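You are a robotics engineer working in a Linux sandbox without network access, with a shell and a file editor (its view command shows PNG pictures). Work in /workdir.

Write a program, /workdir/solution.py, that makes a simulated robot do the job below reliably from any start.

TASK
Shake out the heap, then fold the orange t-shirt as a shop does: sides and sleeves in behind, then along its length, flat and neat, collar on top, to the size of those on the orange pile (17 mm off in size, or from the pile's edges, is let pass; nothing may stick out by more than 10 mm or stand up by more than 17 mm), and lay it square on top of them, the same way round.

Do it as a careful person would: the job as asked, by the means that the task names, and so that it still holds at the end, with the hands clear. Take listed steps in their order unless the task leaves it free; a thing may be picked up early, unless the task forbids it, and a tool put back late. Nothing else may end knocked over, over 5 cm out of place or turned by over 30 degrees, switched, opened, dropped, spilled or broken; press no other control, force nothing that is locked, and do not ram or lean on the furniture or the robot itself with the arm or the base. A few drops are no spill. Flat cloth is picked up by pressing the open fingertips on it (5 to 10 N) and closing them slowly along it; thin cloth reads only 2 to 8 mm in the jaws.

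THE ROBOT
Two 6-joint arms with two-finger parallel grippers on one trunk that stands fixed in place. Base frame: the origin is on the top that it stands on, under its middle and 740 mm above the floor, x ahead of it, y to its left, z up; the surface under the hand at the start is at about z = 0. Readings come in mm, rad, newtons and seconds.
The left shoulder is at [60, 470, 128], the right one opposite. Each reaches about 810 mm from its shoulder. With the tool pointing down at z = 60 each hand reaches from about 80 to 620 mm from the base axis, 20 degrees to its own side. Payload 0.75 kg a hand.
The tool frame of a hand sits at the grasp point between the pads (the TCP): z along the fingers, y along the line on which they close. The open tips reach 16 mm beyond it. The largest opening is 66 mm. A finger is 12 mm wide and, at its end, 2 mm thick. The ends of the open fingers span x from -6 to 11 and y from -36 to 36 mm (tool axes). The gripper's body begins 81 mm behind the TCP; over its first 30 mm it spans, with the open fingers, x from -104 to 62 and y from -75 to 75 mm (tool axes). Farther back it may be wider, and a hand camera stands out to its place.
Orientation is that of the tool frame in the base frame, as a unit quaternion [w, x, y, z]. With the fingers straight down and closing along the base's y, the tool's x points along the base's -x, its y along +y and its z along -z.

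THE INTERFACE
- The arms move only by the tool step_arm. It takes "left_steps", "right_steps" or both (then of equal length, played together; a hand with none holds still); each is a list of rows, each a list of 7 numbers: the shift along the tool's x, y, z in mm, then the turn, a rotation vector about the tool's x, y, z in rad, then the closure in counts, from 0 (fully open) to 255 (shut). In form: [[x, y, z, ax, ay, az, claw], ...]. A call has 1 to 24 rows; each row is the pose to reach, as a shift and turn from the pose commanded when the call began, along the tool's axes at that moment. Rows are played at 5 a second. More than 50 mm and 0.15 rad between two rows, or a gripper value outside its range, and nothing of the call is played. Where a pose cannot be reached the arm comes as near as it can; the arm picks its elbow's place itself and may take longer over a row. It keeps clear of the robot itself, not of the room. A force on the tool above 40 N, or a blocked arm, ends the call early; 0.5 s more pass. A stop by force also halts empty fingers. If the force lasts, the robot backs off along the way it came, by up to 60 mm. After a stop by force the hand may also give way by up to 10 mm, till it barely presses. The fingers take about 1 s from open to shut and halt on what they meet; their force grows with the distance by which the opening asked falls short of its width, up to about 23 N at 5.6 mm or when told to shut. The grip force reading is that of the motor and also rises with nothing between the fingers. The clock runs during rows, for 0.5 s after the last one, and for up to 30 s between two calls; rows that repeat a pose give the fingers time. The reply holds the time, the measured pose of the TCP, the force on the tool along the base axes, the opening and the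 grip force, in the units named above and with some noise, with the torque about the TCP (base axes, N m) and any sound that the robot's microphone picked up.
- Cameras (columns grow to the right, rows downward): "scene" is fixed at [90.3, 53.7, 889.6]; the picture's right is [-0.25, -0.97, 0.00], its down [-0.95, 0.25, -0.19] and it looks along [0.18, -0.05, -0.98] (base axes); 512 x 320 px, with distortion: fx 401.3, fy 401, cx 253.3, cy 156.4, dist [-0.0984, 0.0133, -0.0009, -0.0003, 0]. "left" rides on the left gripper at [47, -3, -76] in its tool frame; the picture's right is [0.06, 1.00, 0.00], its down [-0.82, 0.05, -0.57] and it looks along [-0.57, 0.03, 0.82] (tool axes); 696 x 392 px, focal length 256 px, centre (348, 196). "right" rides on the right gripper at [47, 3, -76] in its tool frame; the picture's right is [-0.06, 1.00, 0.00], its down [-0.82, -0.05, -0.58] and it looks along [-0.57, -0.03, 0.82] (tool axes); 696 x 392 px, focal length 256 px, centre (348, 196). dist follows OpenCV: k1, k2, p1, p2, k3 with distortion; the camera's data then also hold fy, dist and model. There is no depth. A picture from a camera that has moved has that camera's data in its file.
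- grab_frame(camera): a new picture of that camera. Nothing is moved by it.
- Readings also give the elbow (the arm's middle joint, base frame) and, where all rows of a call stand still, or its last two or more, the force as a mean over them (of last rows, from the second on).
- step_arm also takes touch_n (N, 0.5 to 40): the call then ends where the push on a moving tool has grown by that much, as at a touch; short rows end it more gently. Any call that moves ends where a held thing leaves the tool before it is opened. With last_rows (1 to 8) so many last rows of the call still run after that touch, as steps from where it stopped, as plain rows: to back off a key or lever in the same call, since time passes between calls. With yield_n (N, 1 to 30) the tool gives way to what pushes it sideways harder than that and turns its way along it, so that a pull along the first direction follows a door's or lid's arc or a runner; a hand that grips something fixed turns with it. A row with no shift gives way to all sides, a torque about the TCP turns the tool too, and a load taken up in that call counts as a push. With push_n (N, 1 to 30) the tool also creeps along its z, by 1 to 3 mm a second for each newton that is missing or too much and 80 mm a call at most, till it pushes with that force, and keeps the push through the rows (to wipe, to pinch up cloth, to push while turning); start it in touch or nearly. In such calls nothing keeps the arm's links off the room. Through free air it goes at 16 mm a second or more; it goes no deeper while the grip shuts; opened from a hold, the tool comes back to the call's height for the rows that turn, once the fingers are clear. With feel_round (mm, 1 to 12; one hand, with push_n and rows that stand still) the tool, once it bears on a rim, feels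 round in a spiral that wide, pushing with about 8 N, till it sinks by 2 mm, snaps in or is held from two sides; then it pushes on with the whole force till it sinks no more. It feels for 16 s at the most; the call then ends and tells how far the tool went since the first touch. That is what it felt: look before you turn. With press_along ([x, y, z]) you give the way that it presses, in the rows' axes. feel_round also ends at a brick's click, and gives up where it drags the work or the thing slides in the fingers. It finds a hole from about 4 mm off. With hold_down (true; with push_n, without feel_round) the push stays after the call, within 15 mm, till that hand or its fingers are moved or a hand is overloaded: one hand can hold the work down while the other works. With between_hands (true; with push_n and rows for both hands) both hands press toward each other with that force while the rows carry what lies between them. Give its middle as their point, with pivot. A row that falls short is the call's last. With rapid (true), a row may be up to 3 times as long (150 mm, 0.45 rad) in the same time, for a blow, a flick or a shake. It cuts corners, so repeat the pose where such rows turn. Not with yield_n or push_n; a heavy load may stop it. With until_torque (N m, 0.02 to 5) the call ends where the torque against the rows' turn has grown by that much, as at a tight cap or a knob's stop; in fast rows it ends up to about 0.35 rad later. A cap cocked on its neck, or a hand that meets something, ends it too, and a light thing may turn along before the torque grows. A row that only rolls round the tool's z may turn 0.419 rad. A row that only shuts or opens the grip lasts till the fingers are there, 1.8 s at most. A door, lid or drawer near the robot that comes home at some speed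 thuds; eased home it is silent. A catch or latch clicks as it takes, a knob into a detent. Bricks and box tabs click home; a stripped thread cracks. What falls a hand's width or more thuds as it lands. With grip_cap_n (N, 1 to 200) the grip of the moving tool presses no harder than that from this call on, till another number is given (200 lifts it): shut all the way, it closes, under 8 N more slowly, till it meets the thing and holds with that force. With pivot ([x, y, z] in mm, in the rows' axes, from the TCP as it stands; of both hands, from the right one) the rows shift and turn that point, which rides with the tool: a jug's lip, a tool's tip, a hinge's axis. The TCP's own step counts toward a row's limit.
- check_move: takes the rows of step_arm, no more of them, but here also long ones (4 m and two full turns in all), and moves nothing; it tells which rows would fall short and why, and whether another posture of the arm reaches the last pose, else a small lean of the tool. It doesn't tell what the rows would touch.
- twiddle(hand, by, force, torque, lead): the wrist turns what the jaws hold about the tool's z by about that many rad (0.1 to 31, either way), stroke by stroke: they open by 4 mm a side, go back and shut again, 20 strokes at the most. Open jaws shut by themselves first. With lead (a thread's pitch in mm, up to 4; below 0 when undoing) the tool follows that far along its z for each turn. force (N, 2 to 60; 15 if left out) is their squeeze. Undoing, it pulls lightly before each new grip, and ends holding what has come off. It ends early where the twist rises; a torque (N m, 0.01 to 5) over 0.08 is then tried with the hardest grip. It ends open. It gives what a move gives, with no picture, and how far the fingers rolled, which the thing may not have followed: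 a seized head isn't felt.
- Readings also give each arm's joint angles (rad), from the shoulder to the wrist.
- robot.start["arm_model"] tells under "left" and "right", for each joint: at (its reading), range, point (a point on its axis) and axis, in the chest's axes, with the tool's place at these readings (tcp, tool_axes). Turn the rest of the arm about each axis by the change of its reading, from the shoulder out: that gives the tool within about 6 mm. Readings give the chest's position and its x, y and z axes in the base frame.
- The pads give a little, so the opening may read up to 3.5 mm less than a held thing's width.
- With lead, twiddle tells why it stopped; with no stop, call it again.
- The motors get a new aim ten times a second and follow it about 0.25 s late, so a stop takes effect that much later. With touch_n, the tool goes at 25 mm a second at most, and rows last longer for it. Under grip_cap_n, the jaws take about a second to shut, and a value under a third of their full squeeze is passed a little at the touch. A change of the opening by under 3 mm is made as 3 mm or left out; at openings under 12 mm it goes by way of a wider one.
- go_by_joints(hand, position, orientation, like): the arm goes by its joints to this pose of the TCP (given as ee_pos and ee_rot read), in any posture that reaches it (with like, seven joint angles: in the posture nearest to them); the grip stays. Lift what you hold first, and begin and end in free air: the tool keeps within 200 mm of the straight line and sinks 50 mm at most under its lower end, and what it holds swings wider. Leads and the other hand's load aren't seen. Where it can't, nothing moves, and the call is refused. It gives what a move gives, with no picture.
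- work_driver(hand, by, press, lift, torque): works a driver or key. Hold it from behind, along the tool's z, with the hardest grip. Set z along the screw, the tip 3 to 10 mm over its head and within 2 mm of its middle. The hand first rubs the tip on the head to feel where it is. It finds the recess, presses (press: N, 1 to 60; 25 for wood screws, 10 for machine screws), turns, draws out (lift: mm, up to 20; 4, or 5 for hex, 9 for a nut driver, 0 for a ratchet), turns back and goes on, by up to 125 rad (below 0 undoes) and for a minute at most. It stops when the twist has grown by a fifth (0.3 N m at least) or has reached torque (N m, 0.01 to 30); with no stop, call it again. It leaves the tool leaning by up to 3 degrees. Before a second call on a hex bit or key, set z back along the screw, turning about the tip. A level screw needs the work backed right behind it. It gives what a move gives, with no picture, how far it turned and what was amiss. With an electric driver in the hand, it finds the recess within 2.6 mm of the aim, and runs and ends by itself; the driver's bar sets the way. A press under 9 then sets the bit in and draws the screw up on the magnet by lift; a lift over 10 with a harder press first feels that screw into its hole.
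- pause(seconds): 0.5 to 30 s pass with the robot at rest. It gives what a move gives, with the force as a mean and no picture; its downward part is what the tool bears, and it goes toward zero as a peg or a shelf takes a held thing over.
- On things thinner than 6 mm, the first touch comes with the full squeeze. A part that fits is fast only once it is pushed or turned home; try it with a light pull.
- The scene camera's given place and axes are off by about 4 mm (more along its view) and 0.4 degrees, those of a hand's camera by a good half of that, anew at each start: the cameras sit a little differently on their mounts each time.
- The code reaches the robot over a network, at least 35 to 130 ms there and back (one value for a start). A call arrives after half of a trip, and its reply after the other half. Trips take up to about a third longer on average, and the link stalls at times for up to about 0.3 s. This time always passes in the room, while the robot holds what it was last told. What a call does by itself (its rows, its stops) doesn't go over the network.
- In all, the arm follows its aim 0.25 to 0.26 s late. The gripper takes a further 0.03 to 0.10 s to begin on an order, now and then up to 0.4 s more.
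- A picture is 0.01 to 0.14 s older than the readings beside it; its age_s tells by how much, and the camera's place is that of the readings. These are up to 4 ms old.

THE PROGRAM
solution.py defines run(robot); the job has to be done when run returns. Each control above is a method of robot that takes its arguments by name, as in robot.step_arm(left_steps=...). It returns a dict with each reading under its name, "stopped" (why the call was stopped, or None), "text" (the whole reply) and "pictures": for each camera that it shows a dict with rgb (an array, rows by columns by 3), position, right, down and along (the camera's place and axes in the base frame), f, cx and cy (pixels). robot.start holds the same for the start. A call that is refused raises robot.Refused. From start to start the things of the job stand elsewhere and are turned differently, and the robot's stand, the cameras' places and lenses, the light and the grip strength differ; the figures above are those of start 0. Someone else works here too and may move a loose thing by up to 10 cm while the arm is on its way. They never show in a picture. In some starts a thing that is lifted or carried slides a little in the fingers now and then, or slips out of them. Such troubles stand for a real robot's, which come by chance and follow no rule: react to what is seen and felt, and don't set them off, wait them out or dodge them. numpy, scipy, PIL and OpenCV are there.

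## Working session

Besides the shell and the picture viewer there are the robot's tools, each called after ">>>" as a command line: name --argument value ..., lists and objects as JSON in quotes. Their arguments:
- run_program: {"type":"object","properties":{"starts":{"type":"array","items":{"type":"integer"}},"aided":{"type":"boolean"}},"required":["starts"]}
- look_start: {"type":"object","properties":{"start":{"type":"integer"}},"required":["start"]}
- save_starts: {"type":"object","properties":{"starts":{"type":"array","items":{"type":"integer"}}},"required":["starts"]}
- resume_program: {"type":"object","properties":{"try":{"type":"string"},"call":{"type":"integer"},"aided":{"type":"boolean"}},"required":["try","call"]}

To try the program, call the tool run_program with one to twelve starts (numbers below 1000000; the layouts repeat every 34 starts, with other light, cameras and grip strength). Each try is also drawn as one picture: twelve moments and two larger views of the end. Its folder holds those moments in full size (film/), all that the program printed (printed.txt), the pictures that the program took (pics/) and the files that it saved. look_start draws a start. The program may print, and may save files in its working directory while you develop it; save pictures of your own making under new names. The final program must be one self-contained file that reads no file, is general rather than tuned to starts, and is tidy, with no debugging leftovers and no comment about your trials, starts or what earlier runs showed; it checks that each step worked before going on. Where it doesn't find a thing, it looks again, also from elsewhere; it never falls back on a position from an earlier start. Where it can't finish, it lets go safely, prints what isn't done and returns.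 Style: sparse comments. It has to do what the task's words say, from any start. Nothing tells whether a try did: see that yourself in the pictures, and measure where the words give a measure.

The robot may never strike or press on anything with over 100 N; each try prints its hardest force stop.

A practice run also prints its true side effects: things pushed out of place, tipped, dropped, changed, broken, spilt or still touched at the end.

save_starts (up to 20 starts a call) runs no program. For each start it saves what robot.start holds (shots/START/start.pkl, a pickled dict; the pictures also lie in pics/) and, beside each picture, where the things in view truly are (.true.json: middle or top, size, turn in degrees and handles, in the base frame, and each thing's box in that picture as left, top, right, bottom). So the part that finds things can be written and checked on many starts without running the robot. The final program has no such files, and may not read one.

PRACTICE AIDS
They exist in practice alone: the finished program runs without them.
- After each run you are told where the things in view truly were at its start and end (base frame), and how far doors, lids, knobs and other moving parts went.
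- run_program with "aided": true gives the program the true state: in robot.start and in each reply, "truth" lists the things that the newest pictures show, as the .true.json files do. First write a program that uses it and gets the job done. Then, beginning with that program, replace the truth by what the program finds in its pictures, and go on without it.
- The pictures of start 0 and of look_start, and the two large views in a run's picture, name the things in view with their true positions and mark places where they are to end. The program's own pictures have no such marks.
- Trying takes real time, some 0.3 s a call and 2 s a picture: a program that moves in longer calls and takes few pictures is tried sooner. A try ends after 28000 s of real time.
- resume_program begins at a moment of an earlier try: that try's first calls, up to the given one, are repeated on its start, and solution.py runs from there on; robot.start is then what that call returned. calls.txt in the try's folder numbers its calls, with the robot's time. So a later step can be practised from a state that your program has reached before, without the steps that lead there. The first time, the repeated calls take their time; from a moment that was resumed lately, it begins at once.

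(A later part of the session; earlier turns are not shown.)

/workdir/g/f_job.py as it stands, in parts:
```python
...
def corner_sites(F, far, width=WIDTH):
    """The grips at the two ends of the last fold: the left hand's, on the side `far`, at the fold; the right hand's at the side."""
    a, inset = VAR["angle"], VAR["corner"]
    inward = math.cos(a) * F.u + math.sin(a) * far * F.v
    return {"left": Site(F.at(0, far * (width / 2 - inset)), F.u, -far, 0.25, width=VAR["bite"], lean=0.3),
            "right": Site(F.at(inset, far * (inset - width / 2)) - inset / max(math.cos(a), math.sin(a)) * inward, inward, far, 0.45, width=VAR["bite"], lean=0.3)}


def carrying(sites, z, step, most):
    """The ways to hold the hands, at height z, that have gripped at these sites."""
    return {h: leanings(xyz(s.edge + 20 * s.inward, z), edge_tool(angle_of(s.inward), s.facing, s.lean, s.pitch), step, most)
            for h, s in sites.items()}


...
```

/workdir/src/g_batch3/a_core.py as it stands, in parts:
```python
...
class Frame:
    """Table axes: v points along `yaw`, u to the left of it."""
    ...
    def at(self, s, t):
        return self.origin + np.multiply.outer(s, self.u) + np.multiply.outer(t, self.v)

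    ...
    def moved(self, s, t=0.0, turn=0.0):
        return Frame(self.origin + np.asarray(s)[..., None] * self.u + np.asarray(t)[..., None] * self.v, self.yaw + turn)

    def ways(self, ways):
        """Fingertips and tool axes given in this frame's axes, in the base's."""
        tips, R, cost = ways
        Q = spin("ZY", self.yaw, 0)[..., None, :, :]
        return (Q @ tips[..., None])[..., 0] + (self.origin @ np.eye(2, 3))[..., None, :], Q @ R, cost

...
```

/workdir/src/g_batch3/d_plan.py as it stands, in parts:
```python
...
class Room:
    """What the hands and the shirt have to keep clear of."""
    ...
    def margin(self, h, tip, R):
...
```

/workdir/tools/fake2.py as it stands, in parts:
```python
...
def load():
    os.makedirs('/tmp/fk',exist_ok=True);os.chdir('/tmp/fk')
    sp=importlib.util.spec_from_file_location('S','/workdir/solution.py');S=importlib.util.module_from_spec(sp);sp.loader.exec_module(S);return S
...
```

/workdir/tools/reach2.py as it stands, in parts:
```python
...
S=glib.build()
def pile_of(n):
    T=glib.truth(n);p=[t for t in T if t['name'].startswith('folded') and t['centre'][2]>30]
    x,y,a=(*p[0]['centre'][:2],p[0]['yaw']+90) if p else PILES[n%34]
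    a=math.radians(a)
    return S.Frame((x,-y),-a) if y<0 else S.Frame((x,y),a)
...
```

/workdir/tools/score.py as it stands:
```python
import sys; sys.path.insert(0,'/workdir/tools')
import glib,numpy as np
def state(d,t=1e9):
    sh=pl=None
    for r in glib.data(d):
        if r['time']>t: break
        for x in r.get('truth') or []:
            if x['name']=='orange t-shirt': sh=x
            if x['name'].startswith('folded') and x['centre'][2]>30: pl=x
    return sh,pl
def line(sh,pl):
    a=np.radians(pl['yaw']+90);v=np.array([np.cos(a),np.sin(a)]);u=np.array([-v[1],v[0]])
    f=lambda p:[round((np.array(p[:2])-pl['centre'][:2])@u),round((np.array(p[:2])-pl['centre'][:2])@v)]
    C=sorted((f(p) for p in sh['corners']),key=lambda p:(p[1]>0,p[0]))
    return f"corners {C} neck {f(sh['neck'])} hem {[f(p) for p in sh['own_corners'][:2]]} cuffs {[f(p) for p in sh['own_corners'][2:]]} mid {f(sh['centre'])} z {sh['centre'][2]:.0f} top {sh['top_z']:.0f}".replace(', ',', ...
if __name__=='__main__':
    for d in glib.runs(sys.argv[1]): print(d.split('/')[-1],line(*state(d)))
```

View /workdir/view/a.png

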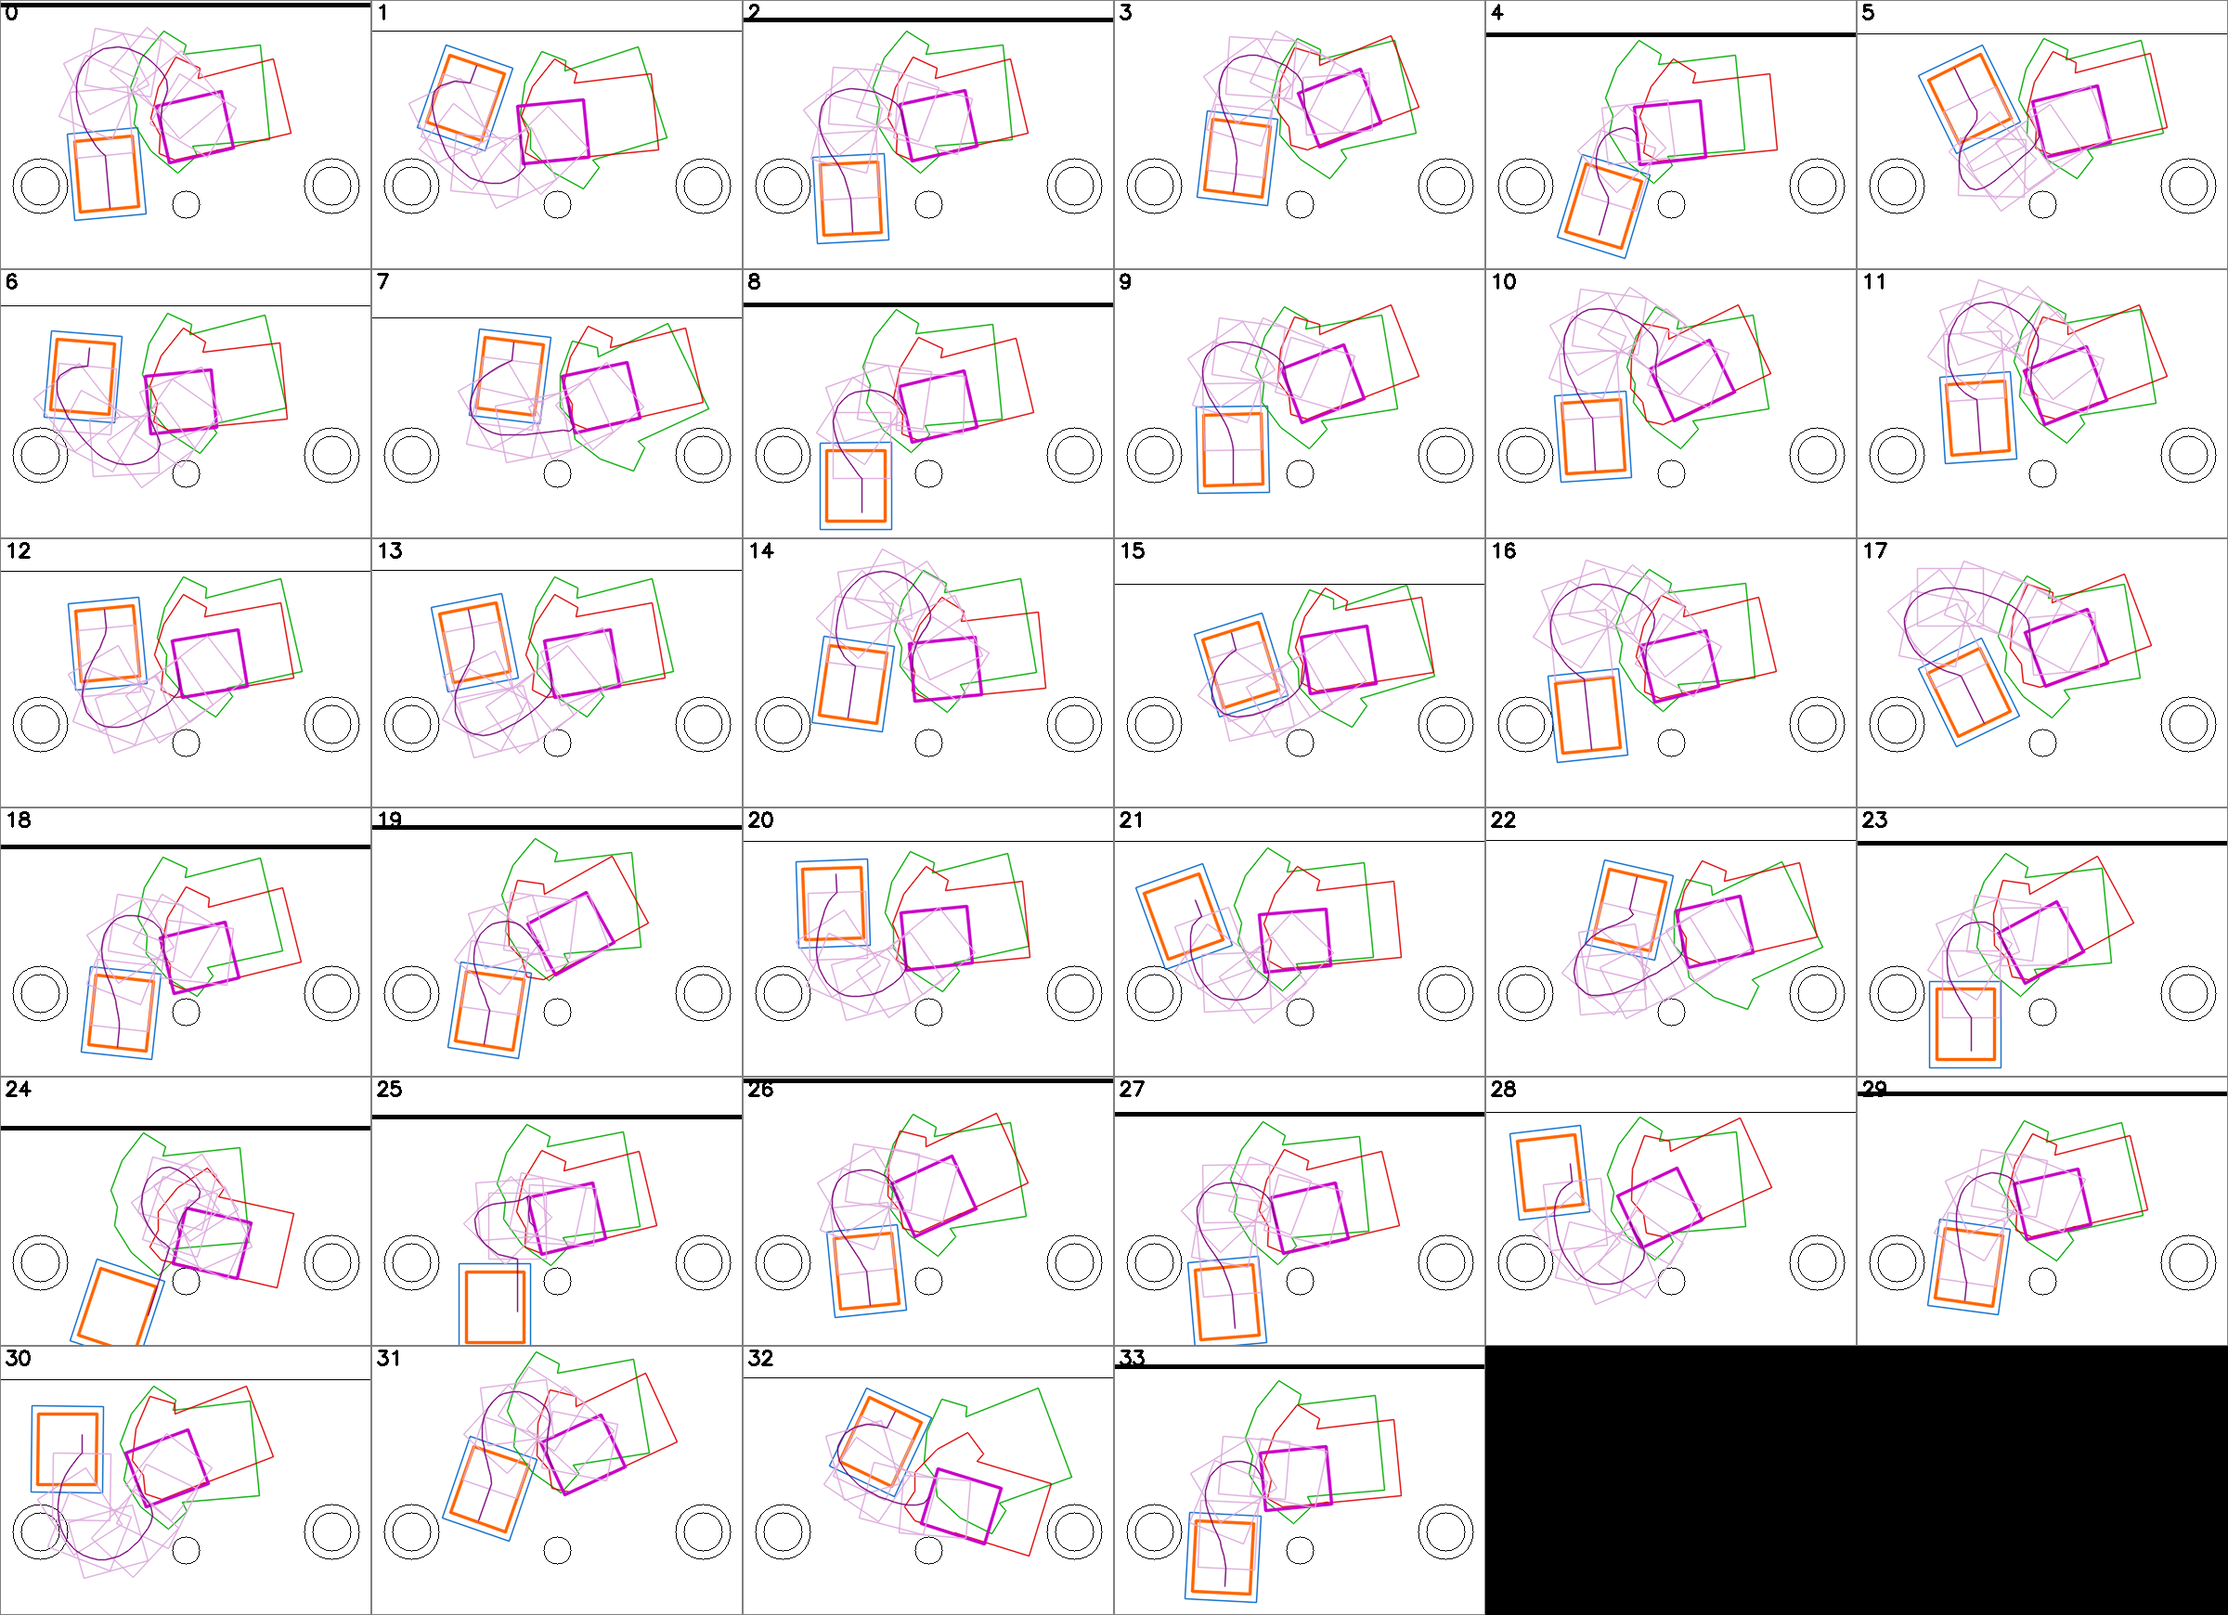

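```bash
cd /workdir && ls -lt src | head -40; ls runs | tr '\n' ' '; grep -n '"""' src/g_batch2/f_job.py | cut -c1-200
```

```text
total 188
drwxr-xr-x 2 agent agent  4096 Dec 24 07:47 g_batch3
drwxr-xr-x 2 agent agent  4096 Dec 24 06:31 g_batch2
drwxr-xr-x 2 agent agent  4096 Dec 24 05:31 g_batch1
-rw-r--r-- 1 agent agent 62547 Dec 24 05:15 general1.py
-rw-r--r-- 1 agent agent  1568 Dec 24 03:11 probe1.py
-rw-r--r-- 1 agent agent 16741 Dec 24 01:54 exp7.py
-rw-r--r-- 1 agent agent  1746 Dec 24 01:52 moves.py
-rw-r--r-- 1 agent agent  2748 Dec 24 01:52 moves6.py
-rw-r--r-- 1 agent agent  3312 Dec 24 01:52 grip.py
-rw-r--r-- 1 agent agent  6529 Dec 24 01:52 base.py
-rw-r--r-- 1 agent agent  6460 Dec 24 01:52 base6.py
-rw-r--r-- 1 agent agent  3772 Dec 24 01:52 grip6.py
-rw-r--r-- 1 agent agent 15713 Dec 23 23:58 exp6.py
-rw-r--r-- 1 agent agent  3473 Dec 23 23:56 vision.py
-rw-r--r-- 1 agent agent 11524 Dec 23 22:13 exp5.py
-rw-r--r-- 1 agent agent  1438 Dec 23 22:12 ids.py
-rw-r--r-- 1 agent agent  1658 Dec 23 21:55 exp4.py
-rw-r--r-- 1 agent agent  1726 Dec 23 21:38 exp3.py
-rw-r--r-- 1 agent agent  1237 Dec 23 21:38 dbg.py
-rw-r--r-- 1 agent agent  3149 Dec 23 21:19 exp2.py
-rw-r--r-- 1 agent agent  1436 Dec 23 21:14 exp1.py
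002_start1 004_start0 005_start0 005_start12 005_start3 006_start0 006_start11 006_start16 006_start17 006_start2 006_start26 006_start3 006_start9 007_start22 007_start7 008_start15 008_start32 009_start7 011_start128 011_start162 011_start196 011_start230 011_start264 011_start298 011_start332 011_start366 011_start400 011_start434 011_start60 011_start94 012_start128 012_start162 012_start196 012_start230 012_start264 012_start298 012_start332 012_start366 012_start400 012_start434 012_start60 012_start94 013_start128 013_start162 013_start196 013_start230 013_start264 013_start298 013_start332 013_start366 013_start400 013_start434 013_start60 013_start94 014_start26 016_start35 016_start36 016_start37 016_start38 016_start39 016_start41 016_start45 016_start46 016_start58 016_start64 016_start67 016_start68 017_start46 018_start68 020_start102 020_start103 020_start104 020_start105 020_start107 020_start110 020_start113 020_start114 020_start119 020_start123 020_start124 020_start126 022_start170 022_start171 022_start172 022_start173 022_start174 022_start177 022_start180 022_start182 022_start191 022_start195 022_start198 022_start202 20:    """The steps of the task. Left and right are swapped if need be, so that the pile always lies to the right."""
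23:        """A picture from the hand's camera, held over a point with the fingers swung out of its view."""
49:        """Finds the pile from above with a hand's camera and, where it shows, in the scene camera's picture."""
64:        """How badly the frames F suit cloth at these (s, t) and these pairs of ways, given in their axes."""
76:        """Chooses where the shirt is laid down after each of its three hangs."""
102:        """The map and outline of the shirt; a hand's camera adds what the scene camera cannot show."""
120:        """The hands' distance from the frame's axis, cut down to what the wall or the table's end allows."""
125:        """Lifts the heap by its farthest ends, shakes it and lays it down; the left hand keeps its end."""
149:        """Takes the hem's corner under the held cuff, shakes the shirt between the two and lays it out flat."""
175:        """Looks at the shirt laid out. Gives its map, outline, a frame on its far side and the collar's far point."""
187:        """Lifts the shirt by the line of the first fold and lays it on its other face, the side and sleeve on top."""
208:        """Turns the shirt over until it lies face down with its near side folded in."""
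223:        """Folds the far side and sleeve in. Gives a frame on the middle line of the strip."""
248:        """Looks at the folded shirt round F. Gives its map, a frame in the middle of the end away from the collar, its length and width."""
257:        """The points, `inset` from the far and the near side, of the end that lies the given way from `s`."""
262:        """Draws the strip within reach by its hem and folds that up to the shoulders."""
288:        """The grips at the two shoulders, shared out so that the hands do not cross on their way to the pile."""
294:        """Takes the folded shirt by the middle of its fold, swings that round, draws it along and swings it on."""
311:        """Tows the folded shirt to where both hands reach its shoulders. Gives a frame in its middle."""
334:        """Holds the empty hands over these poses at the pile; gives by how much each hand's camera sees it shifted."""
346:        """Finds a frame to lay the shirt down in, as near its place on the pile as both hands get, and tries it empty.
348:        Gives the frame, the poses in which the laying begins and ends, and each hand's offset there."""
374:        """The frame of a folded shirt that lies square on the pile."""
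378:        """Lifts the folded shirt by shoulders and hem together and lays it face up on the pile. Gives its frame there and its length."""
408:        """Legs that carry and turn the two hands together, as if they held a stick."""
417:        """Looks at the pile from above. Gives the outline of all that lies there, as if it were seen by the scene camera."""
429:        """Pushes an edge that stands out over the pile inward with the open fingers; False if the hand has no room for it."""
450:        """Tows the shirt home if it was laid short, then pats in what stands out. Gives how far anything still does."""
479:        """Lowers whatever the hands hold, lets go of it and clears them away."""
```

```bash
cd /workdir && sed -n 340,450p src/g_batch2/f_job.py; python3 tools/score.py '020_*'; python3 tools/score.py '013_*'; python3 tools/endv.py '022_start170,022_start172,022_start174,022_start195' 'towing,landed,laid,over' 8
```

```text
            shifts[h] = fit_pile(Picture(self.picture(h)), pile, near)[0].at(*pile.of(near)) - near
        self.rise(poses)
        log("    sight", {h: (poses[h].tip.round().tolist(), shifts[h].round().tolist()) for h in poses})  # DEBUG
        return shifts

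    def landing(self, facings):
        """Finds a frame to lay the shirt down in, as near its place on the pile as both hands get, and tries it empty.

        Gives the frame, the poses in which the laying begins and ends, and each hand's offset there."""
        room, ends, starts = self.room, {}, {}
        skew, pitch, lean = (a.ravel() for a in np.meshgrid((-0.2, 0, 0.2), np.arange(0.25, 1.1, 0.2), (0, 0.3, 0.55, 0.8)))
        for h, k in facings.items():
            ends[h] = (np.tile((-70 * k, 186, PILE_TOP + 12), (len(skew), 1)), edge_tool(skew - math.pi / 2, -k, lean, pitch),
                       20 * abs(skew) + 15 * abs(pitch - 0.45) + 20 * abs(lean - VAR["lay"]))
            starts[h] = leanings(vec(-70 * k, 0, 245), edge_tool(-math.pi / 2, -k, 0.2, 0.45), 0.15, 1.5, 10)
        turn, pull = (a.ravel() for a in np.meshgrid(np.linspace(-0.9, 0.9, 13), np.arange(0, 241, 20)))
        frames, via = self.place(LENGTH).towed(turn, -pull), [(0, 0, 40)]
        cost = room.strain(ends, frames, via).min((-1, -2)) + room.strain(starts, frames, ()).min((-1, -2))
        cost += 0.5 * room.strain({h: (tips + (0, 50, 15), R, 0 * c) for h, (tips, R, c) in ends.items()}, frames, ()).min((-1, -2))
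        effort = 0.15 * pull + 40 * abs(turn)
        cost += (effort > 0.1) * (45 + effort + sum((10 - room.free(frames.at(215, t))).clip(0) for t in (-92, 0, 92)))
        for _ in range(4):
            k = cost.argmin()
            log("landing short", round(turn[k], 2), pull[k], "cost", round(cost[k]))  # DEBUG
            F = Frame(frames.origin[k], frames.yaw[k])
            first, last = (room.best({h: F.ways(w) for h, w in ways.items()}, via=by) for ways, by in ((starts, ()), (ends, via)))
            try:
                return F, first, last, self.sight(last)
            except Failed:
                self.rise(HANDS)
                cost[effort <= effort[k] + 4] = np.inf
        raise Failed("the hands do not reach the pile together")

    def place(self, length):
        """The frame of a folded shirt that lies square on the pile."""
        return Frame(self.room.pile.at(0, 5 - length / 2), self.room.pile.yaw - math.pi / 2)

    def transfer(self, F):
        """Lifts the folded shirt by shoulders and hem together and lays it face up on the pile. Gives its frame there and its length."""
        self.find_pile(self.room.pile)
        G, first, last, shifts = self.landing({h: s.facing for h, s in self.shoulder_sites(X, X, Y).items()})
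        view, F, length, width = self.measure(F, 60, 15)
        tag("ready")  # DEBUG
        sites = self.shoulder_sites(*self.corners(view, F, length - 75, 1, VAR["inset"]), F.u)
        log("ready", round(length), round(width), [np.round(F.of(s.edge)).tolist() for s in sites.values()])  # DEBUG
        grips = self.grab(view, sites, 45)
        held = {h: F.of(edge - depth * F.u - self.offset[h]) for h, (edge, depth) in grips.items()}
        hang, G = np.mean([s for s, _ in held.values()]), G.moved((LENGTH - length) / 2)
        self.move(*[{h: self.aim(h, xyz(P.tip[:2] - s * F.u, z), P.R) for h, P in self.cmd.items()} for s, z in ((40, 130), (110, hang + 85))])
        snap(self, "lifted")  # DEBUG
        start, end = (self.room.surface(G.at(s, 0)) for s in (20, hang))

        def laying(k, z):
            return {h: self.aim(h, xyz(G.at(s - (hang + VAR["run"]) * (1 - k**0.8), -t - np.sign(t)) + shifts[h], z),
                                first[h].toward(last[h], k).R) for h, (s, t) in held.items()}

        self.move(*self.swing(self.cmd, laying(0.4, hang + 85)), laying(0, hang + 80))
        snap(self, "hung", *HANDS)  # DEBUG
        self.move(laying(0, start + hang + 8))
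        self.settle({h: self.cmd[h].tip for h in HANDS})
        self.laid = True
        self.move(*[laying(k, (start + hang) * (1 - k) + (end + 20) * k) for k in np.linspace(0.06, 0.96, 10)])
        self.settle({h: P.tip for h, P in laying(1, end + 12).items()})
        snap(self, "landed", *HANDS)  # DEBUG
        self.release({h: G.u for h in HANDS}, VAR["open"], 60)
        return G, length, width

    def swing(self, start, end):
        """Legs that carry and turn the two hands together, as if they held a stick."""
        (a, p), (b, q) = (((P["left"].tip + P["right"].tip) / 2, (P["left"].tip - P["right"].tip)[:2] / 2) for P in (start, end))
        turn, legs = wrap(angle_of(q) - angle_of(p)), []
        for k in (0.2, 0.4, 0.6, 0.8):
            half = unit(turned(p, k * turn)) * (norm(p) + k * (norm(q) - norm(p)))
            legs.append({h: self.aim(h, a + k * (b - a) + SIDE[h] * xyz(half, 0), start[h].toward(end[h], k).R) for h in HANDS})
        return legs + [end]

    def inspect(self):
        """Looks at the pile from above. Gives the outline of all that lies there, as if it were seen by the scene camera."""
        self.park()
        snap(self, "laid")  # DEBUG
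        point, pile = self.from_above
        picture = self.overhead("right", point)
        outline = seen(Map([picture], PILE_TOP + 12).outline(pile.origin, 380), "the pile")
        seen_at = outline
        for _ in range(3):
            outline = picture.lifted(seen_at, PILE_TOP + 12, self.room.surface(self.room.pile.at(*pile.of(outline)))[:, None] + 12)
        return self.room.pile.at(*pile.of(outline))

    def nudge(self, point, inward, by):
        """Pushes an edge that stands out over the pile inward with the open fingers; False if the hand has no room for it."""
        tips, R, cost = Site(point, inward, depth=-8, z=PILE_TOP - 4, skew=0.2).ways()
        ways = {"right": (np.concatenate([tips, tips]), np.concatenate([R, R * (-1, -1, 1)]), np.concatenate([cost, cost + 3]))}
        via = [xyz(by * inward, 0), xyz(-14 * inward, 0), xyz(-14 * inward, 60)]
        if self.room.strain(ways, via=via).min() > 35:
            return False
        pose = self.room.best(ways, via=via)["right"].but(grip=OPEN)
        self.hover({"right": pose.but(by=xyz(-14 * inward, 0))}, 50)
        pile = self.room.pile
        shift = fit_pile(Picture(self.picture("right")), pile, point)[0].at(*pile.of(point)) - point
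        log("nudge", np.round(pile.of(point)), round(by), "shift", shift.round())  # DEBUG
        for s in (-14, by):
            tip = pose.tip + xyz(shift + s * inward, 0)
            self.move({"right": Pose(tip, pose.R, OPEN), "n": 3})
            self.settle({"right": tip})
        self.picture("right")  # DEBUG
        self.move({"right": self.cmd["right"].but(by=xyz(-16 * inward, 10))})
        self.rise(["right"])
        return True

    def square_up(self, F, length, width):
        """Tows the shirt home if it was laid short, then pats in what stands out. Gives how far anything still does."""
020_start102 corners [[-107,-80],[84,-107],[-68,115],[97,88]] neck [19,93] hem [[53,91],[-22,114]] cuffs [[54,7],[-34,5]] mid [4,-6] z 63 top 91
020_start103 corners [[-98,-110],[98,-110],[-95,88],[98,73]] neck [-9,75] hem [[48,87],[-68,82]] cuffs [[25,-13],[-29,4]] mid [-6,-19] z 62 top 86
020_start104 corners [[-126,-123],[92,-76],[-96,71],[65,78]] neck [-12,69] hem [[-5,23],[-74,59]] cuffs [[-21,-31],[75,-62]] mid [-31,-33] z 67 top 102
020_start105 corners [[-63,-91],[113,-94],[-74,69],[103,77]] neck [8,73] hem [[48,59],[-12,64]] cuffs [[61,15],[25,-33]] mid [31,-20] z 70 top 102
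020_start107 corners [[-85,-85],[128,-103],[-96,51],[81,85]] neck [-1,64] hem [[33,71],[75,63]] cuffs [[-31,-3],[52,-16]] mid [23,-27] z 65 top 95
020_start110 corners [[-104,-86],[75,-95],[-102,116],[88,115]] neck [6,96] hem [[40,120],[-68,113]] cuffs [[19,15],[-14,-30]] mid [-10,2] z 63 top 90
020_start113 corners [[-92,-23],[44,-117],[-78,90],[208,29]] neck [17,-39] hem [[39,68],[-47,86]] cuffs [[105,8],[208,22]] mid [52,-6] z 57 top 103
020_start114 corners [[-112,-90],[82,-106],[-89,114],[80,96]] neck [-13,78] hem [[34,80],[-50,107]] cuffs [[28,-7],[-45,8]] mid [-11,-7] z 62 top 92
020_start119 corners [[-65,-76],[104,-92],[-71,77],[82,98]] neck [28,75] hem [[30,94],[114,-70]] cuffs [[33,-13],[-5,-28]] mid [26,-22] z 72 top 111
020_start123 corners [[117,197],[174,292],[336,155],[371,294]] neck [169,241] hem [[237,235],[234,202]] cuffs [[124,210],[169,264]] mid [256,239] z 28 top 111
020_start124 corners [[325,-39],[154,96],[277,267],[409,144]] neck [303,46] hem [[352,128],[292,46]] cuffs [[233,21],[317,58]] mid [289,113] z 13 top 48
020_start126 corners [[-88,193],[-85,5],[84,19],[88,187]] neck [4,179] hem [[10,167],[-44,189]] cuffs [[28,139],[-37,87]] mid [0,97] z 48 top 91
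013_start60 corners [[-92,-124],[78,-87],[-93,86],[83,102]] neck [-14,84] hem [[71,96],[-96,69]] cuffs [[46,15],[-34,-25]] mid [-6,-17] z 66 top 95
013_start94 corners [[-85,-114],[79,-94],[-73,102],[98,98]] neck [-19,87] hem [[91,90],[-50,62]] cuffs [[53,18],[-45,-11]] mid [-2,-18] z 67 top 95
013_start128 corners [[-95,-92],[28,-101],[-81,93],[82,99]] neck [-5,72] hem [[37,95],[-49,85]] cuffs [[32,45],[44,66]] mid [-1,1] z 70 top 103
013_start162 corners [[-68,-86],[44,-76],[-49,135],[93,133]] neck [2,118] hem [[56,84],[-12,58]] cuffs [[14,47],[78,136]] mid [19,30] z 67 top 102
013_start196 corners [[-81,-117],[68,-105],[-68,90],[84,96]] neck [12,101] hem [[67,89],[-48,53]] cuffs [[58,17],[-52,5]] mid [2,-17] z 67 top 91
013_start230 corners [[-88,-116],[79,-83],[-102,87],[61,117]] neck [-25,80] hem [[49,90],[-60,90]] cuffs [[58,-5],[-19,-24]] mid [-2,-16] z 66 top 91
013_start264 corners [[-72,-93],[98,-50],[-76,110],[83,135]] neck [10,115] hem [[86,115],[-33,84]] cuffs [[44,60],[7,6]] mid [12,13] z 68 top 99
013_start298 corners [[-62,-76],[38,-61],[-41,146],[93,134]] neck [6,119] hem [[89,122],[-43,116]] cuffs [[15,67],[43,140]] mid [8,38] z 68 top 111
013_start332 corners [[-89,-119],[90,-103],[-64,84],[68,82]] neck [1,70] hem [[72,76],[-46,59]] cuffs [[55,9],[-20,-15]] mid [5,-25] z 69 top 105
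013_start366 corners [[-85,-114],[93,-83],[-88,76],[87,103]] neck [-1,76] hem [[74,94],[-50,74]] cuffs [[48,11],[-7,-3]] mid [7,-13] z 68 top 104
013_start400 corners [[-87,-103],[78,-82],[-73,92],[73,78]] neck [-2,65] hem [[59,87],[-69,72]] cuffs [[37,45],[-36,4]] mid [0,-3] z 71 top 111
013_start434 corners [[-77,-67],[97,-41],[-70,116],[71,108]] neck [10,132] hem [[39,102],[-58,105]] cuffs [[9,102],[-37,-24]] mid [5,22] z 70 top 109
```

View /workdir/view/a.png

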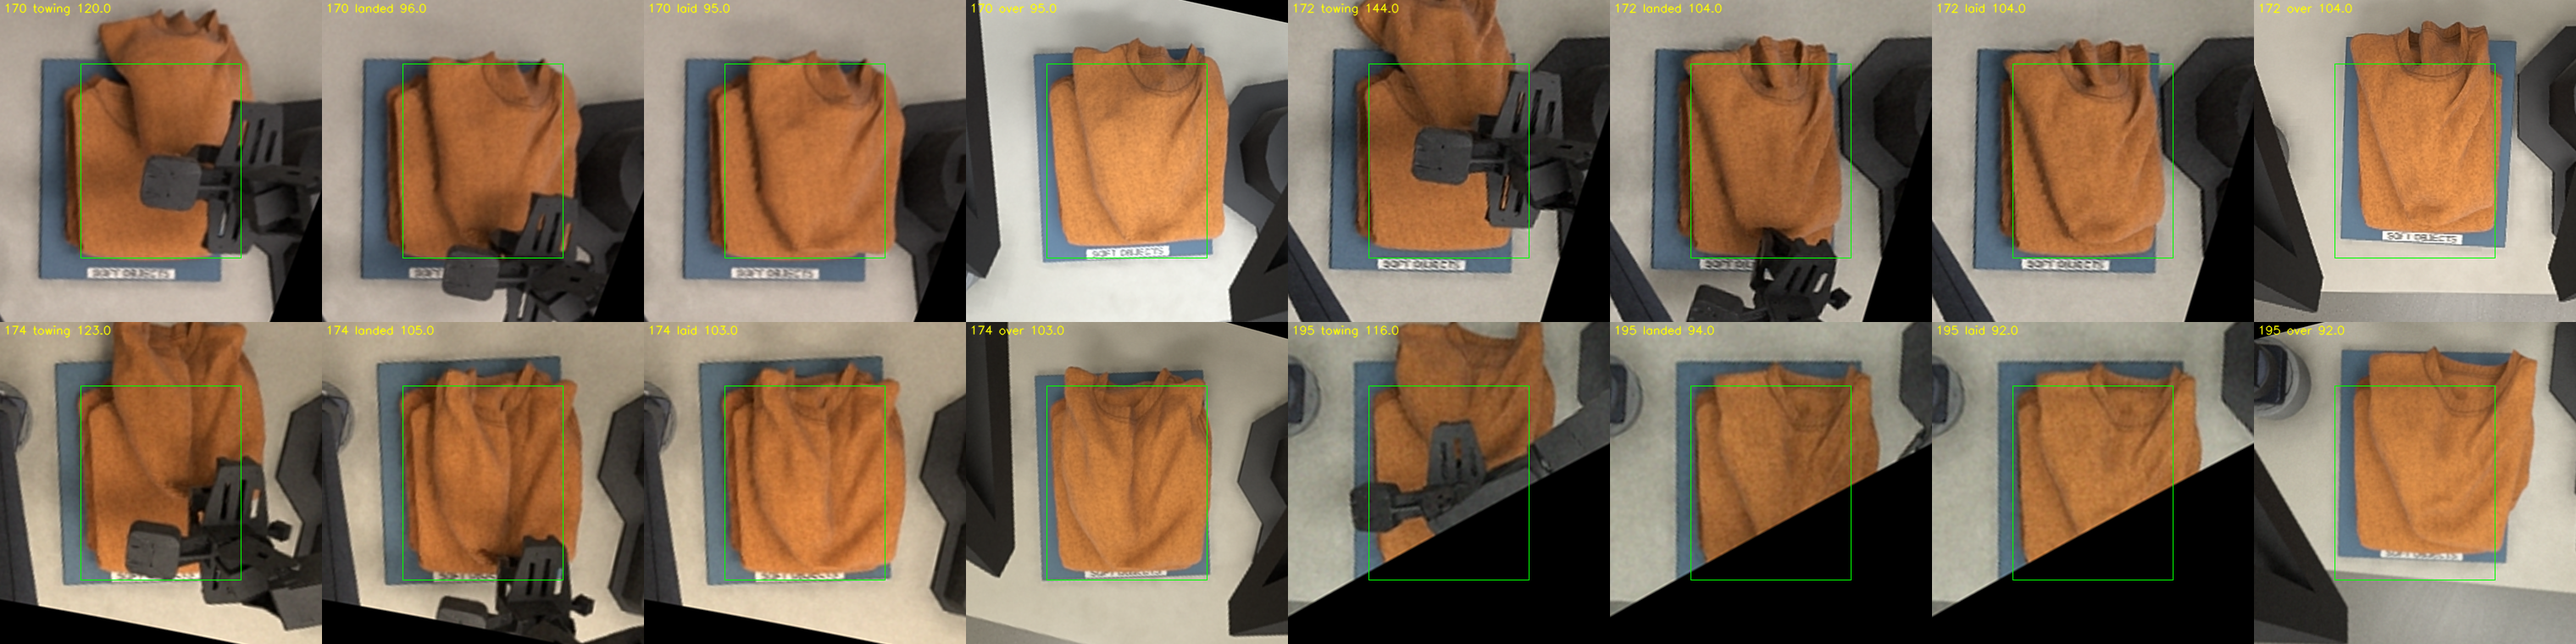

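```bash
cd /workdir && cat > tools/reach3.py <<'EOF'
import sys; sys.path.insert(0,'/workdir/tools')
from reach2 import *
for n in range(34):
    pile=pile_of(n);room=S.Room();room.pile=pile;room.limit=700;room.top=75
    home=S.Frame(pile.at(0,5-233/2),pile.yaw-math.pi/2)
    far=1 if home.v[1]>0 else -1;out=[]
    W=S.carrying(S.corner_sites(S.Frame((0,0),0),far),72,0.1,0.9)['right']
    for a in (0,0.33,0.66,1.0,1.57):
        d=np.arange(0,260,10.)
        tips,R,c=home.moved(math.cos(a)*d,-far*math.sin(a)*d).ways(W)
        m=room.margin('right',tips,R);ok=m.max(-1)>4
        k=ok.argmax()
        out.append(f"{d[k]:3.0f} {R[k][m[k].argmax()][:,2].round(1)}" if ok.any() else '-')
        if k==0 and ok.any():break
    print(n,pile.origin.round(),round(pile.yaw,2),' | '.join(out))
EOF
python3 tools/reach3.py; python3 - <<'EOF'
import pickle
s=pickle.load(open('/workdir/shots/0/start.pkl','rb'))
for j in s['arm_model']['right']['joints'] if 'joints' in s['arm_model']['right'] else s['arm_model']['right']: print(j)
EOF
cat shots/24/pics/000_scene.true.json | head -c 1500
```

```text
at
range
point
axis
slides
tcp
tool_axes
{"time_s": 0.0, "things": [{"name": "orange t-shirt", "centre": [156.0, 54.0, 32.0], "corners": [[54.0, 104.0, 4.0], [205.0, -64.0, 9.0], [256.0, 11.0, 2.0], [84.0, 153.0, 3.0]], "top_z": 111.0, "own_corners": [[76.0, 49.0, 1.0], [149.0, 58.0, 1.0], [206.0, -45.0, 1.0], [100.0, 131.0, 1.0]], "lies_open": 0.21, "neck": [240.0, 32.0, 5.0], "box": [195, 164, 258, 220]}]}Traceback (most recent call last):
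  File "/workdir/tools/reach3.py", line 7, in <module>
    W=S.carrying(S.corner_sites(S.Frame((0,0),0),far),72,0.1,0.9)['right']
                 ~~~~~~~~~~~~~~^^^^^^^^^^^^^^^^^^^^^^
  File "all", line 835, in corner_sites
NameError: name 'VAR' is not defined
```

```bash
cd /workdir && sed -i 's/^for n in range(34):/S.VAR=dict(angle=math.pi\/2,corner=24,bite=56)\nfor n in range(34):/' tools/reach3.py && python3 tools/reach3.py; python3 - <<'EOF'
import pickle
s=pickle.load(open('/workdir/shots/0/start.pkl','rb'))
print(s['arm_model']['right'])
EOF
grep -rh "would meet" runs/*/log.txt | cut -c1-260 | sort | uniq -c | sort -rn | head -20
```

```text
{'at': [0.92345, 0.40038, 0.0, 0.97285, 0.0, 1.78111, 0.92171], 'range': [[-3.05433, 3.05433], [-1.81514, 1.22173], [0.0, 0.0], [0.03491, 3.10669], [-3.05433, 3.05433], [-1.8326, 2.19911], [-3.05433, 3.05433]], 'point': [[60.0, -470.0, -48.0], [60.0, -470.0, 0.0], [60.0, -470.0, 0.0], [163.6, -333.0, 253.1], [281.9, -176.6, 292.3], [341.0, -98.3, 312.0], [340.2, -99.4, 207.2]], 'axis': [[0.0, 0.0, 1.0], [-0.7976, 0.6031, 0.0], [0.0, 0.0, 0.0], [-0.7976, 0.6031, 0.0], [0.5914, 0.7821, 0.1963], [-0.7976, 0.6031, 0.0], [-0.0078, -0.0102, -0.9999]], 'slides': [False, False, False, False, False, False, False], 'tcp': [339.6, -100.4, 112.2], 'tool_axes': [[-1.0, -0.0009, 0.007], [-0.001, 0.9999, -0.0102], [-0.007, -0.0102, -0.9999]]}
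      2     ! right hand out of reach, approached as far as the arm can: row 1 (row 1: the arm would meet the robot's body; short by 9.0 mm and 0.0 rad)
      2     ! right hand out of reach, approached as far as the arm can: row 1 (row 1: the arm would meet the robot's body; short by 15.0 mm and 0.017 rad)
      2     ! right hand out of reach, approached as far as the arm can: row 1 (row 1: the arm would meet the robot's body; short by 11.0 mm and 0.017 rad)
      2     ! left hand out of reach, approached as far as the arm can: row 2 (row 2: the arm would meet the robot's body; short by 5.0 mm and 0.0 rad)
      2     ! left hand out of reach, approached as far as the arm can: row 1 (row 1: the arm would meet the robot's body; short by 8.0 mm and 0.0 rad)
      1 MAST 62 -160 1 0.4 0.5 0 slack 60 62 | left hand would fall short: row 13, 14, 15, 16, 17, 18, 19, 20, 21, 22, 23, 24 (row 13: the arm would meet the robot's body; short by 5.0 mm and 0.0 rad; no clear posture reaches the last pose from here; it does with the 
      1 MAST 62 -160 1 0 0.9 0 slack 9 -26 | left hand would fall short: row 20, 21, 22, 23, 24 (row 20: the arm would meet the robot's body; short by 12.0 mm and 0.0 rad; no clear posture reaches the last pose from here; it does with the tool turned by [0.0, 0.157, -
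      1 MAST 62 -160 1 0 0.5 0 slack 43 61 | left hand would fall short: row 21, 22, 23, 24 (row 21: the arm would meet the robot's body; short by 6.0 mm and 0.0 rad; no clear posture reaches the last pose from here; it does with the tool turned by [0.0, 0.227, -0.122
      1 MAST 62 -160 -1 0 0.9 -0.4 slack 81 51 | left hand would fall short: row 23, 24 (row 23: the arm would meet the robot's body; short by 11.0 mm and 0.0 rad; no clear posture reaches the last pose from here; it does with the tool turned by [0.07, 0.157, -0.209] 
      1 MAST 62 -160 -1 -0.8 0.5 0 slack 4 46 | left hand would fall short: row 23, 24 (row 23: the arm would meet the robot's body; short by 10.0 mm and 0.0 rad; no clear posture reaches the last pose from here)
      1 MAST 62 -160 -1 -0.4 0.9 -0.4 slack 43 86 | left hand would fall short: row 23, 24 (row 23: the arm would meet the robot's body; short by 11.0 mm and 0.0 rad; no clear posture reaches the last pose from here; it does with the tool turned by [0.157, 0.052, -0.2
      1 MAST 62 -160 -1 -0.4 0.5 0 slack 24 17 | left hand would fall short: row 21, 22, 23, 24 (row 21: the arm would meet the robot's body; short by 4.0 mm and 0.0 rad; no clear posture reaches the last pose from here)
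      1 MAST 62 -110 1 0.4 0.5 0 slack 79 102 | left hand would fall short: row 14, 15, 16, 17, 18, 19, 20, 21, 22, 23, 24 (row 14: the arm would meet the robot's body; short by 8.0 mm and 0.0 rad; no clear posture reaches the last pose from here; it does with the too
      1 MAST 62 -110 1 0 0.9 0 slack 4 -42 | left hand would fall short: row 14, 15, 16, 17, 18, 19, 20, 21, 22, 23, 24 (row 14: the arm would meet the robot's body; short by 11.0 mm and 0.0 rad; no clear posture reaches the last pose from here)
      1 MAST 62 -110 1 0 0.9 -0.4 slack 92 46 | left hand would fall short: row 17, 18, 19, 20, 21, 22, 23, 24 (row 17: the arm would meet the robot's body; short by 10.0 mm and 0.0 rad; no clear posture reaches the last pose from here)
      1 MAST 62 -110 1 0 0.5 0 slack 90 89 | left hand would fall short: row 20, 21, 22, 23, 24 (row 20: the arm would meet the robot's body; short by 10.0 mm and 0.0 rad; no clear posture reaches the last pose from here; it does with the tool turned by [0.0, -0.454, 
      1 MAST 62 -110 1 -0.8 0.5 0 slack 47 96 | left hand would fall short: row 23, 24 (row 23: the arm would meet the robot's body; short by 4.0 mm and 0.0 rad; no clear posture reaches the last pose from here; it does with the tool turned by [0.07, 0.157, -0.192] ra
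      1 MAST 62 -110 1 -0.4 0.9 -0.4 slack 87 113 | left hand would fall short: row 20, 21, 22, 23, 24 (row 20: the arm would meet the robot's body; short by 4.0 mm and 0.0 rad; no clear posture reaches the last pose from here; it does with the tool turned by [-0.017,
      1 MAST 62 -110 1 -0.4 0.5 0 slack 69 104 | left hand would fall short: row 22, 23, 24 (row 22: the arm would meet the robot's body; short by 5.0 mm and 0.0 rad; no clear posture reaches the last pose from here; it does with the tool turned by [0.14, 0.157, -0.15
      1 MAST 62 -110 -1 0 0.9 0 slack 4 -42 | left hand would fall short: row 13, 14, 15, 16, 17, 18, 19, 20, 21, 22, 23, 24 (row 13: the arm would meet the robot's body; short by 4.0 mm and 0.0 rad; no clear posture reaches the last pose from here)Traceback (most recent call last):
  File "/workdir/tools/reach3.py", line 14, in <module>
    out.append(f"{d[k]:3.0f} {R[k][m[k].argmax()][:,2].round(1)}" if ok.any() else '-')
                              ~~~~^^^^^^^^^^^^^^^
IndexError: index 168 is out of bounds for axis 0 with size 3
```

```bash
cd /workdir && sed -i 's/R\[k\]\[m\[k\].argmax()\]/R[m[k].argmax()]/' tools/reach3.py && python3 tools/reach3.py
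```

```text
0 [ 99. 257.] 0.09   0 [-0.4  0.5 -0.8]
1 [345. 298.] 2.81   0 [ 0.6  0.7 -0.4]
2 [ 20. 252.] 0.05   0 [-0.6  0.4 -0.7]
3 [150. 202.] -0.12   0 [-0.3  0.4 -0.9]
4 [ -7. 217.] -0.3   0 [-0.8  0.3 -0.6]
5 [341. 236.] 3.6   0 [ 0.2  1.  -0.2]
6 [314. 333.] 3.05  10 [ 0.6  0.8 -0.3] |  10 [ 0.6  0.7 -0.2] |  10 [ 0.6  0.7 -0.2] |  10 [ 0.3  0.9 -0.4] |  10 [ 0.3  0.9 -0.4]
7 [315. 154.] 3.02   0 [ 0.1  0.6 -0.8]
8 [-40. 235.] -0.0  20 [-0.7  0.3 -0.6] |  20 [-0.7  0.2 -0.6] |  20 [-0.8  0.3 -0.5] |  20 [-0.8  0.3 -0.5] |  30 [-0.9  0.3 -0.4]
9 [ 78. 217.] 0.02   0 [-0.5  0.3 -0.8]
10 [120. 252.] 0.07   0 [-0.4  0.5 -0.8]
11 [181. 209.] 0.07   0 [-0.3  0.4 -0.9]
12 [321. 254.] 3.23   0 [ 0.2  0.9 -0.4]
13 [324. 267.] 3.33   0 [ 0.2  0.9 -0.4]
14 [190. 245.] -0.14   0 [-0.1  0.6 -0.8]
15 [252. 191.] 3.44   0 [-0.1  0.9 -0.5]
16 [ 89. 270.] 0.1   0 [-0.5  0.5 -0.7]
17 [164. 238.] 0.45   0 [-0.4  0.7 -0.5]
18 [ -3. 210.] -0.1   0 [-0.7  0.2 -0.7]
19 [  6. 219.] -0.16   0 [-0.7  0.3 -0.6]
20 [351. 309.] 3.18  30 [ 0.6  0.7 -0.2] |  20 [ 0.6  0.7 -0.2] |  10 [ 0.6  0.7 -0.2] |  10 [ 0.6  0.7 -0.2] |  10 [ 0.6  0.7 -0.2]
21 [309. 376.] 3.49 140 [ 0.5  0.8 -0.3] | 100 [ 0.5  0.8 -0.2] |  90 [ 0.6  0.8 -0.2] |  90 [ 0.6  0.8 -0.2] | 130 [ 0.6  0.7 -0.1]
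22 [331. 136.] 2.91   0 [ 0.1  0.5 -0.8]
23 [-40. 250.] -0.0  20 [-0.7  0.3 -0.6] |  30 [-0.7  0.3 -0.6] |  20 [-0.8  0.4 -0.5] |  20 [-0.9  0.4 -0.3] |  20 [-0.9  0.4 -0.2]
24 [-96. 222.] -0.31  90 [-0.8  0.1 -0.6] | 100 [-0.8  0.1 -0.6] | 210 [-0.5  0.8 -0.3] | 190 [-0.6  0.7 -0.2] | 200 [-0.9  0.4 -0.2]
25 [-85. 200.] -0.0  50 [-0.8  0.  -0.6] |  60 [-0.8 -0.  -0.6] |  90 [-0.9 -0.2 -0.5] | 140 [-0.5  0.8 -0.4] | 120 [-0.8  0.6 -0.1]
26 [ 33. 202.] 0.1   0 [-0.6  0.2 -0.8]
27 [-70. 235.] 0.09  40 [-0.8  0.2 -0.6] |  40 [-0.8  0.4 -0.4] |  30 [-0.9  0.3 -0.3] |  30 [-0.9  0.2 -0.3] | 150 [-0.6  0.7 -0.2]
28 [351. 392.] 3.25 210 [ 0.3  0.9 -0.3] | 130 [ 0.5  0.8 -0.3] | 100 [ 0.6  0.8 -0.2] | 100 [ 0.6  0.7 -0.2] | 120 [ 0.7  0.7 -0.2]
29 [ 46. 238.] -0.14   0 [-0.5  0.4 -0.7]
30 [327. 384.] 3.12 - | 100 [ 0.5  0.8 -0.3] |  80 [ 0.2  0.9 -0.4] |  70 [ 0.6  0.8 -0.3] |  70 [ 0.6  0.7 -0.3]
31 [199. 219.] -0.33   0 [-0.1  0.6 -0.8]
32 [351. 156.] 2.71   0 [ 0.2  0.5 -0.8]
33 [-23. 249.] -0.05  10 [-0.7  0.3 -0.6] |  10 [-0.7  0.3 -0.6] |  20 [-0.7  0.3 -0.6] |  20 [-0.8  0.5 -0.4] |  20 [-0.8  0.4 -0.3]
```

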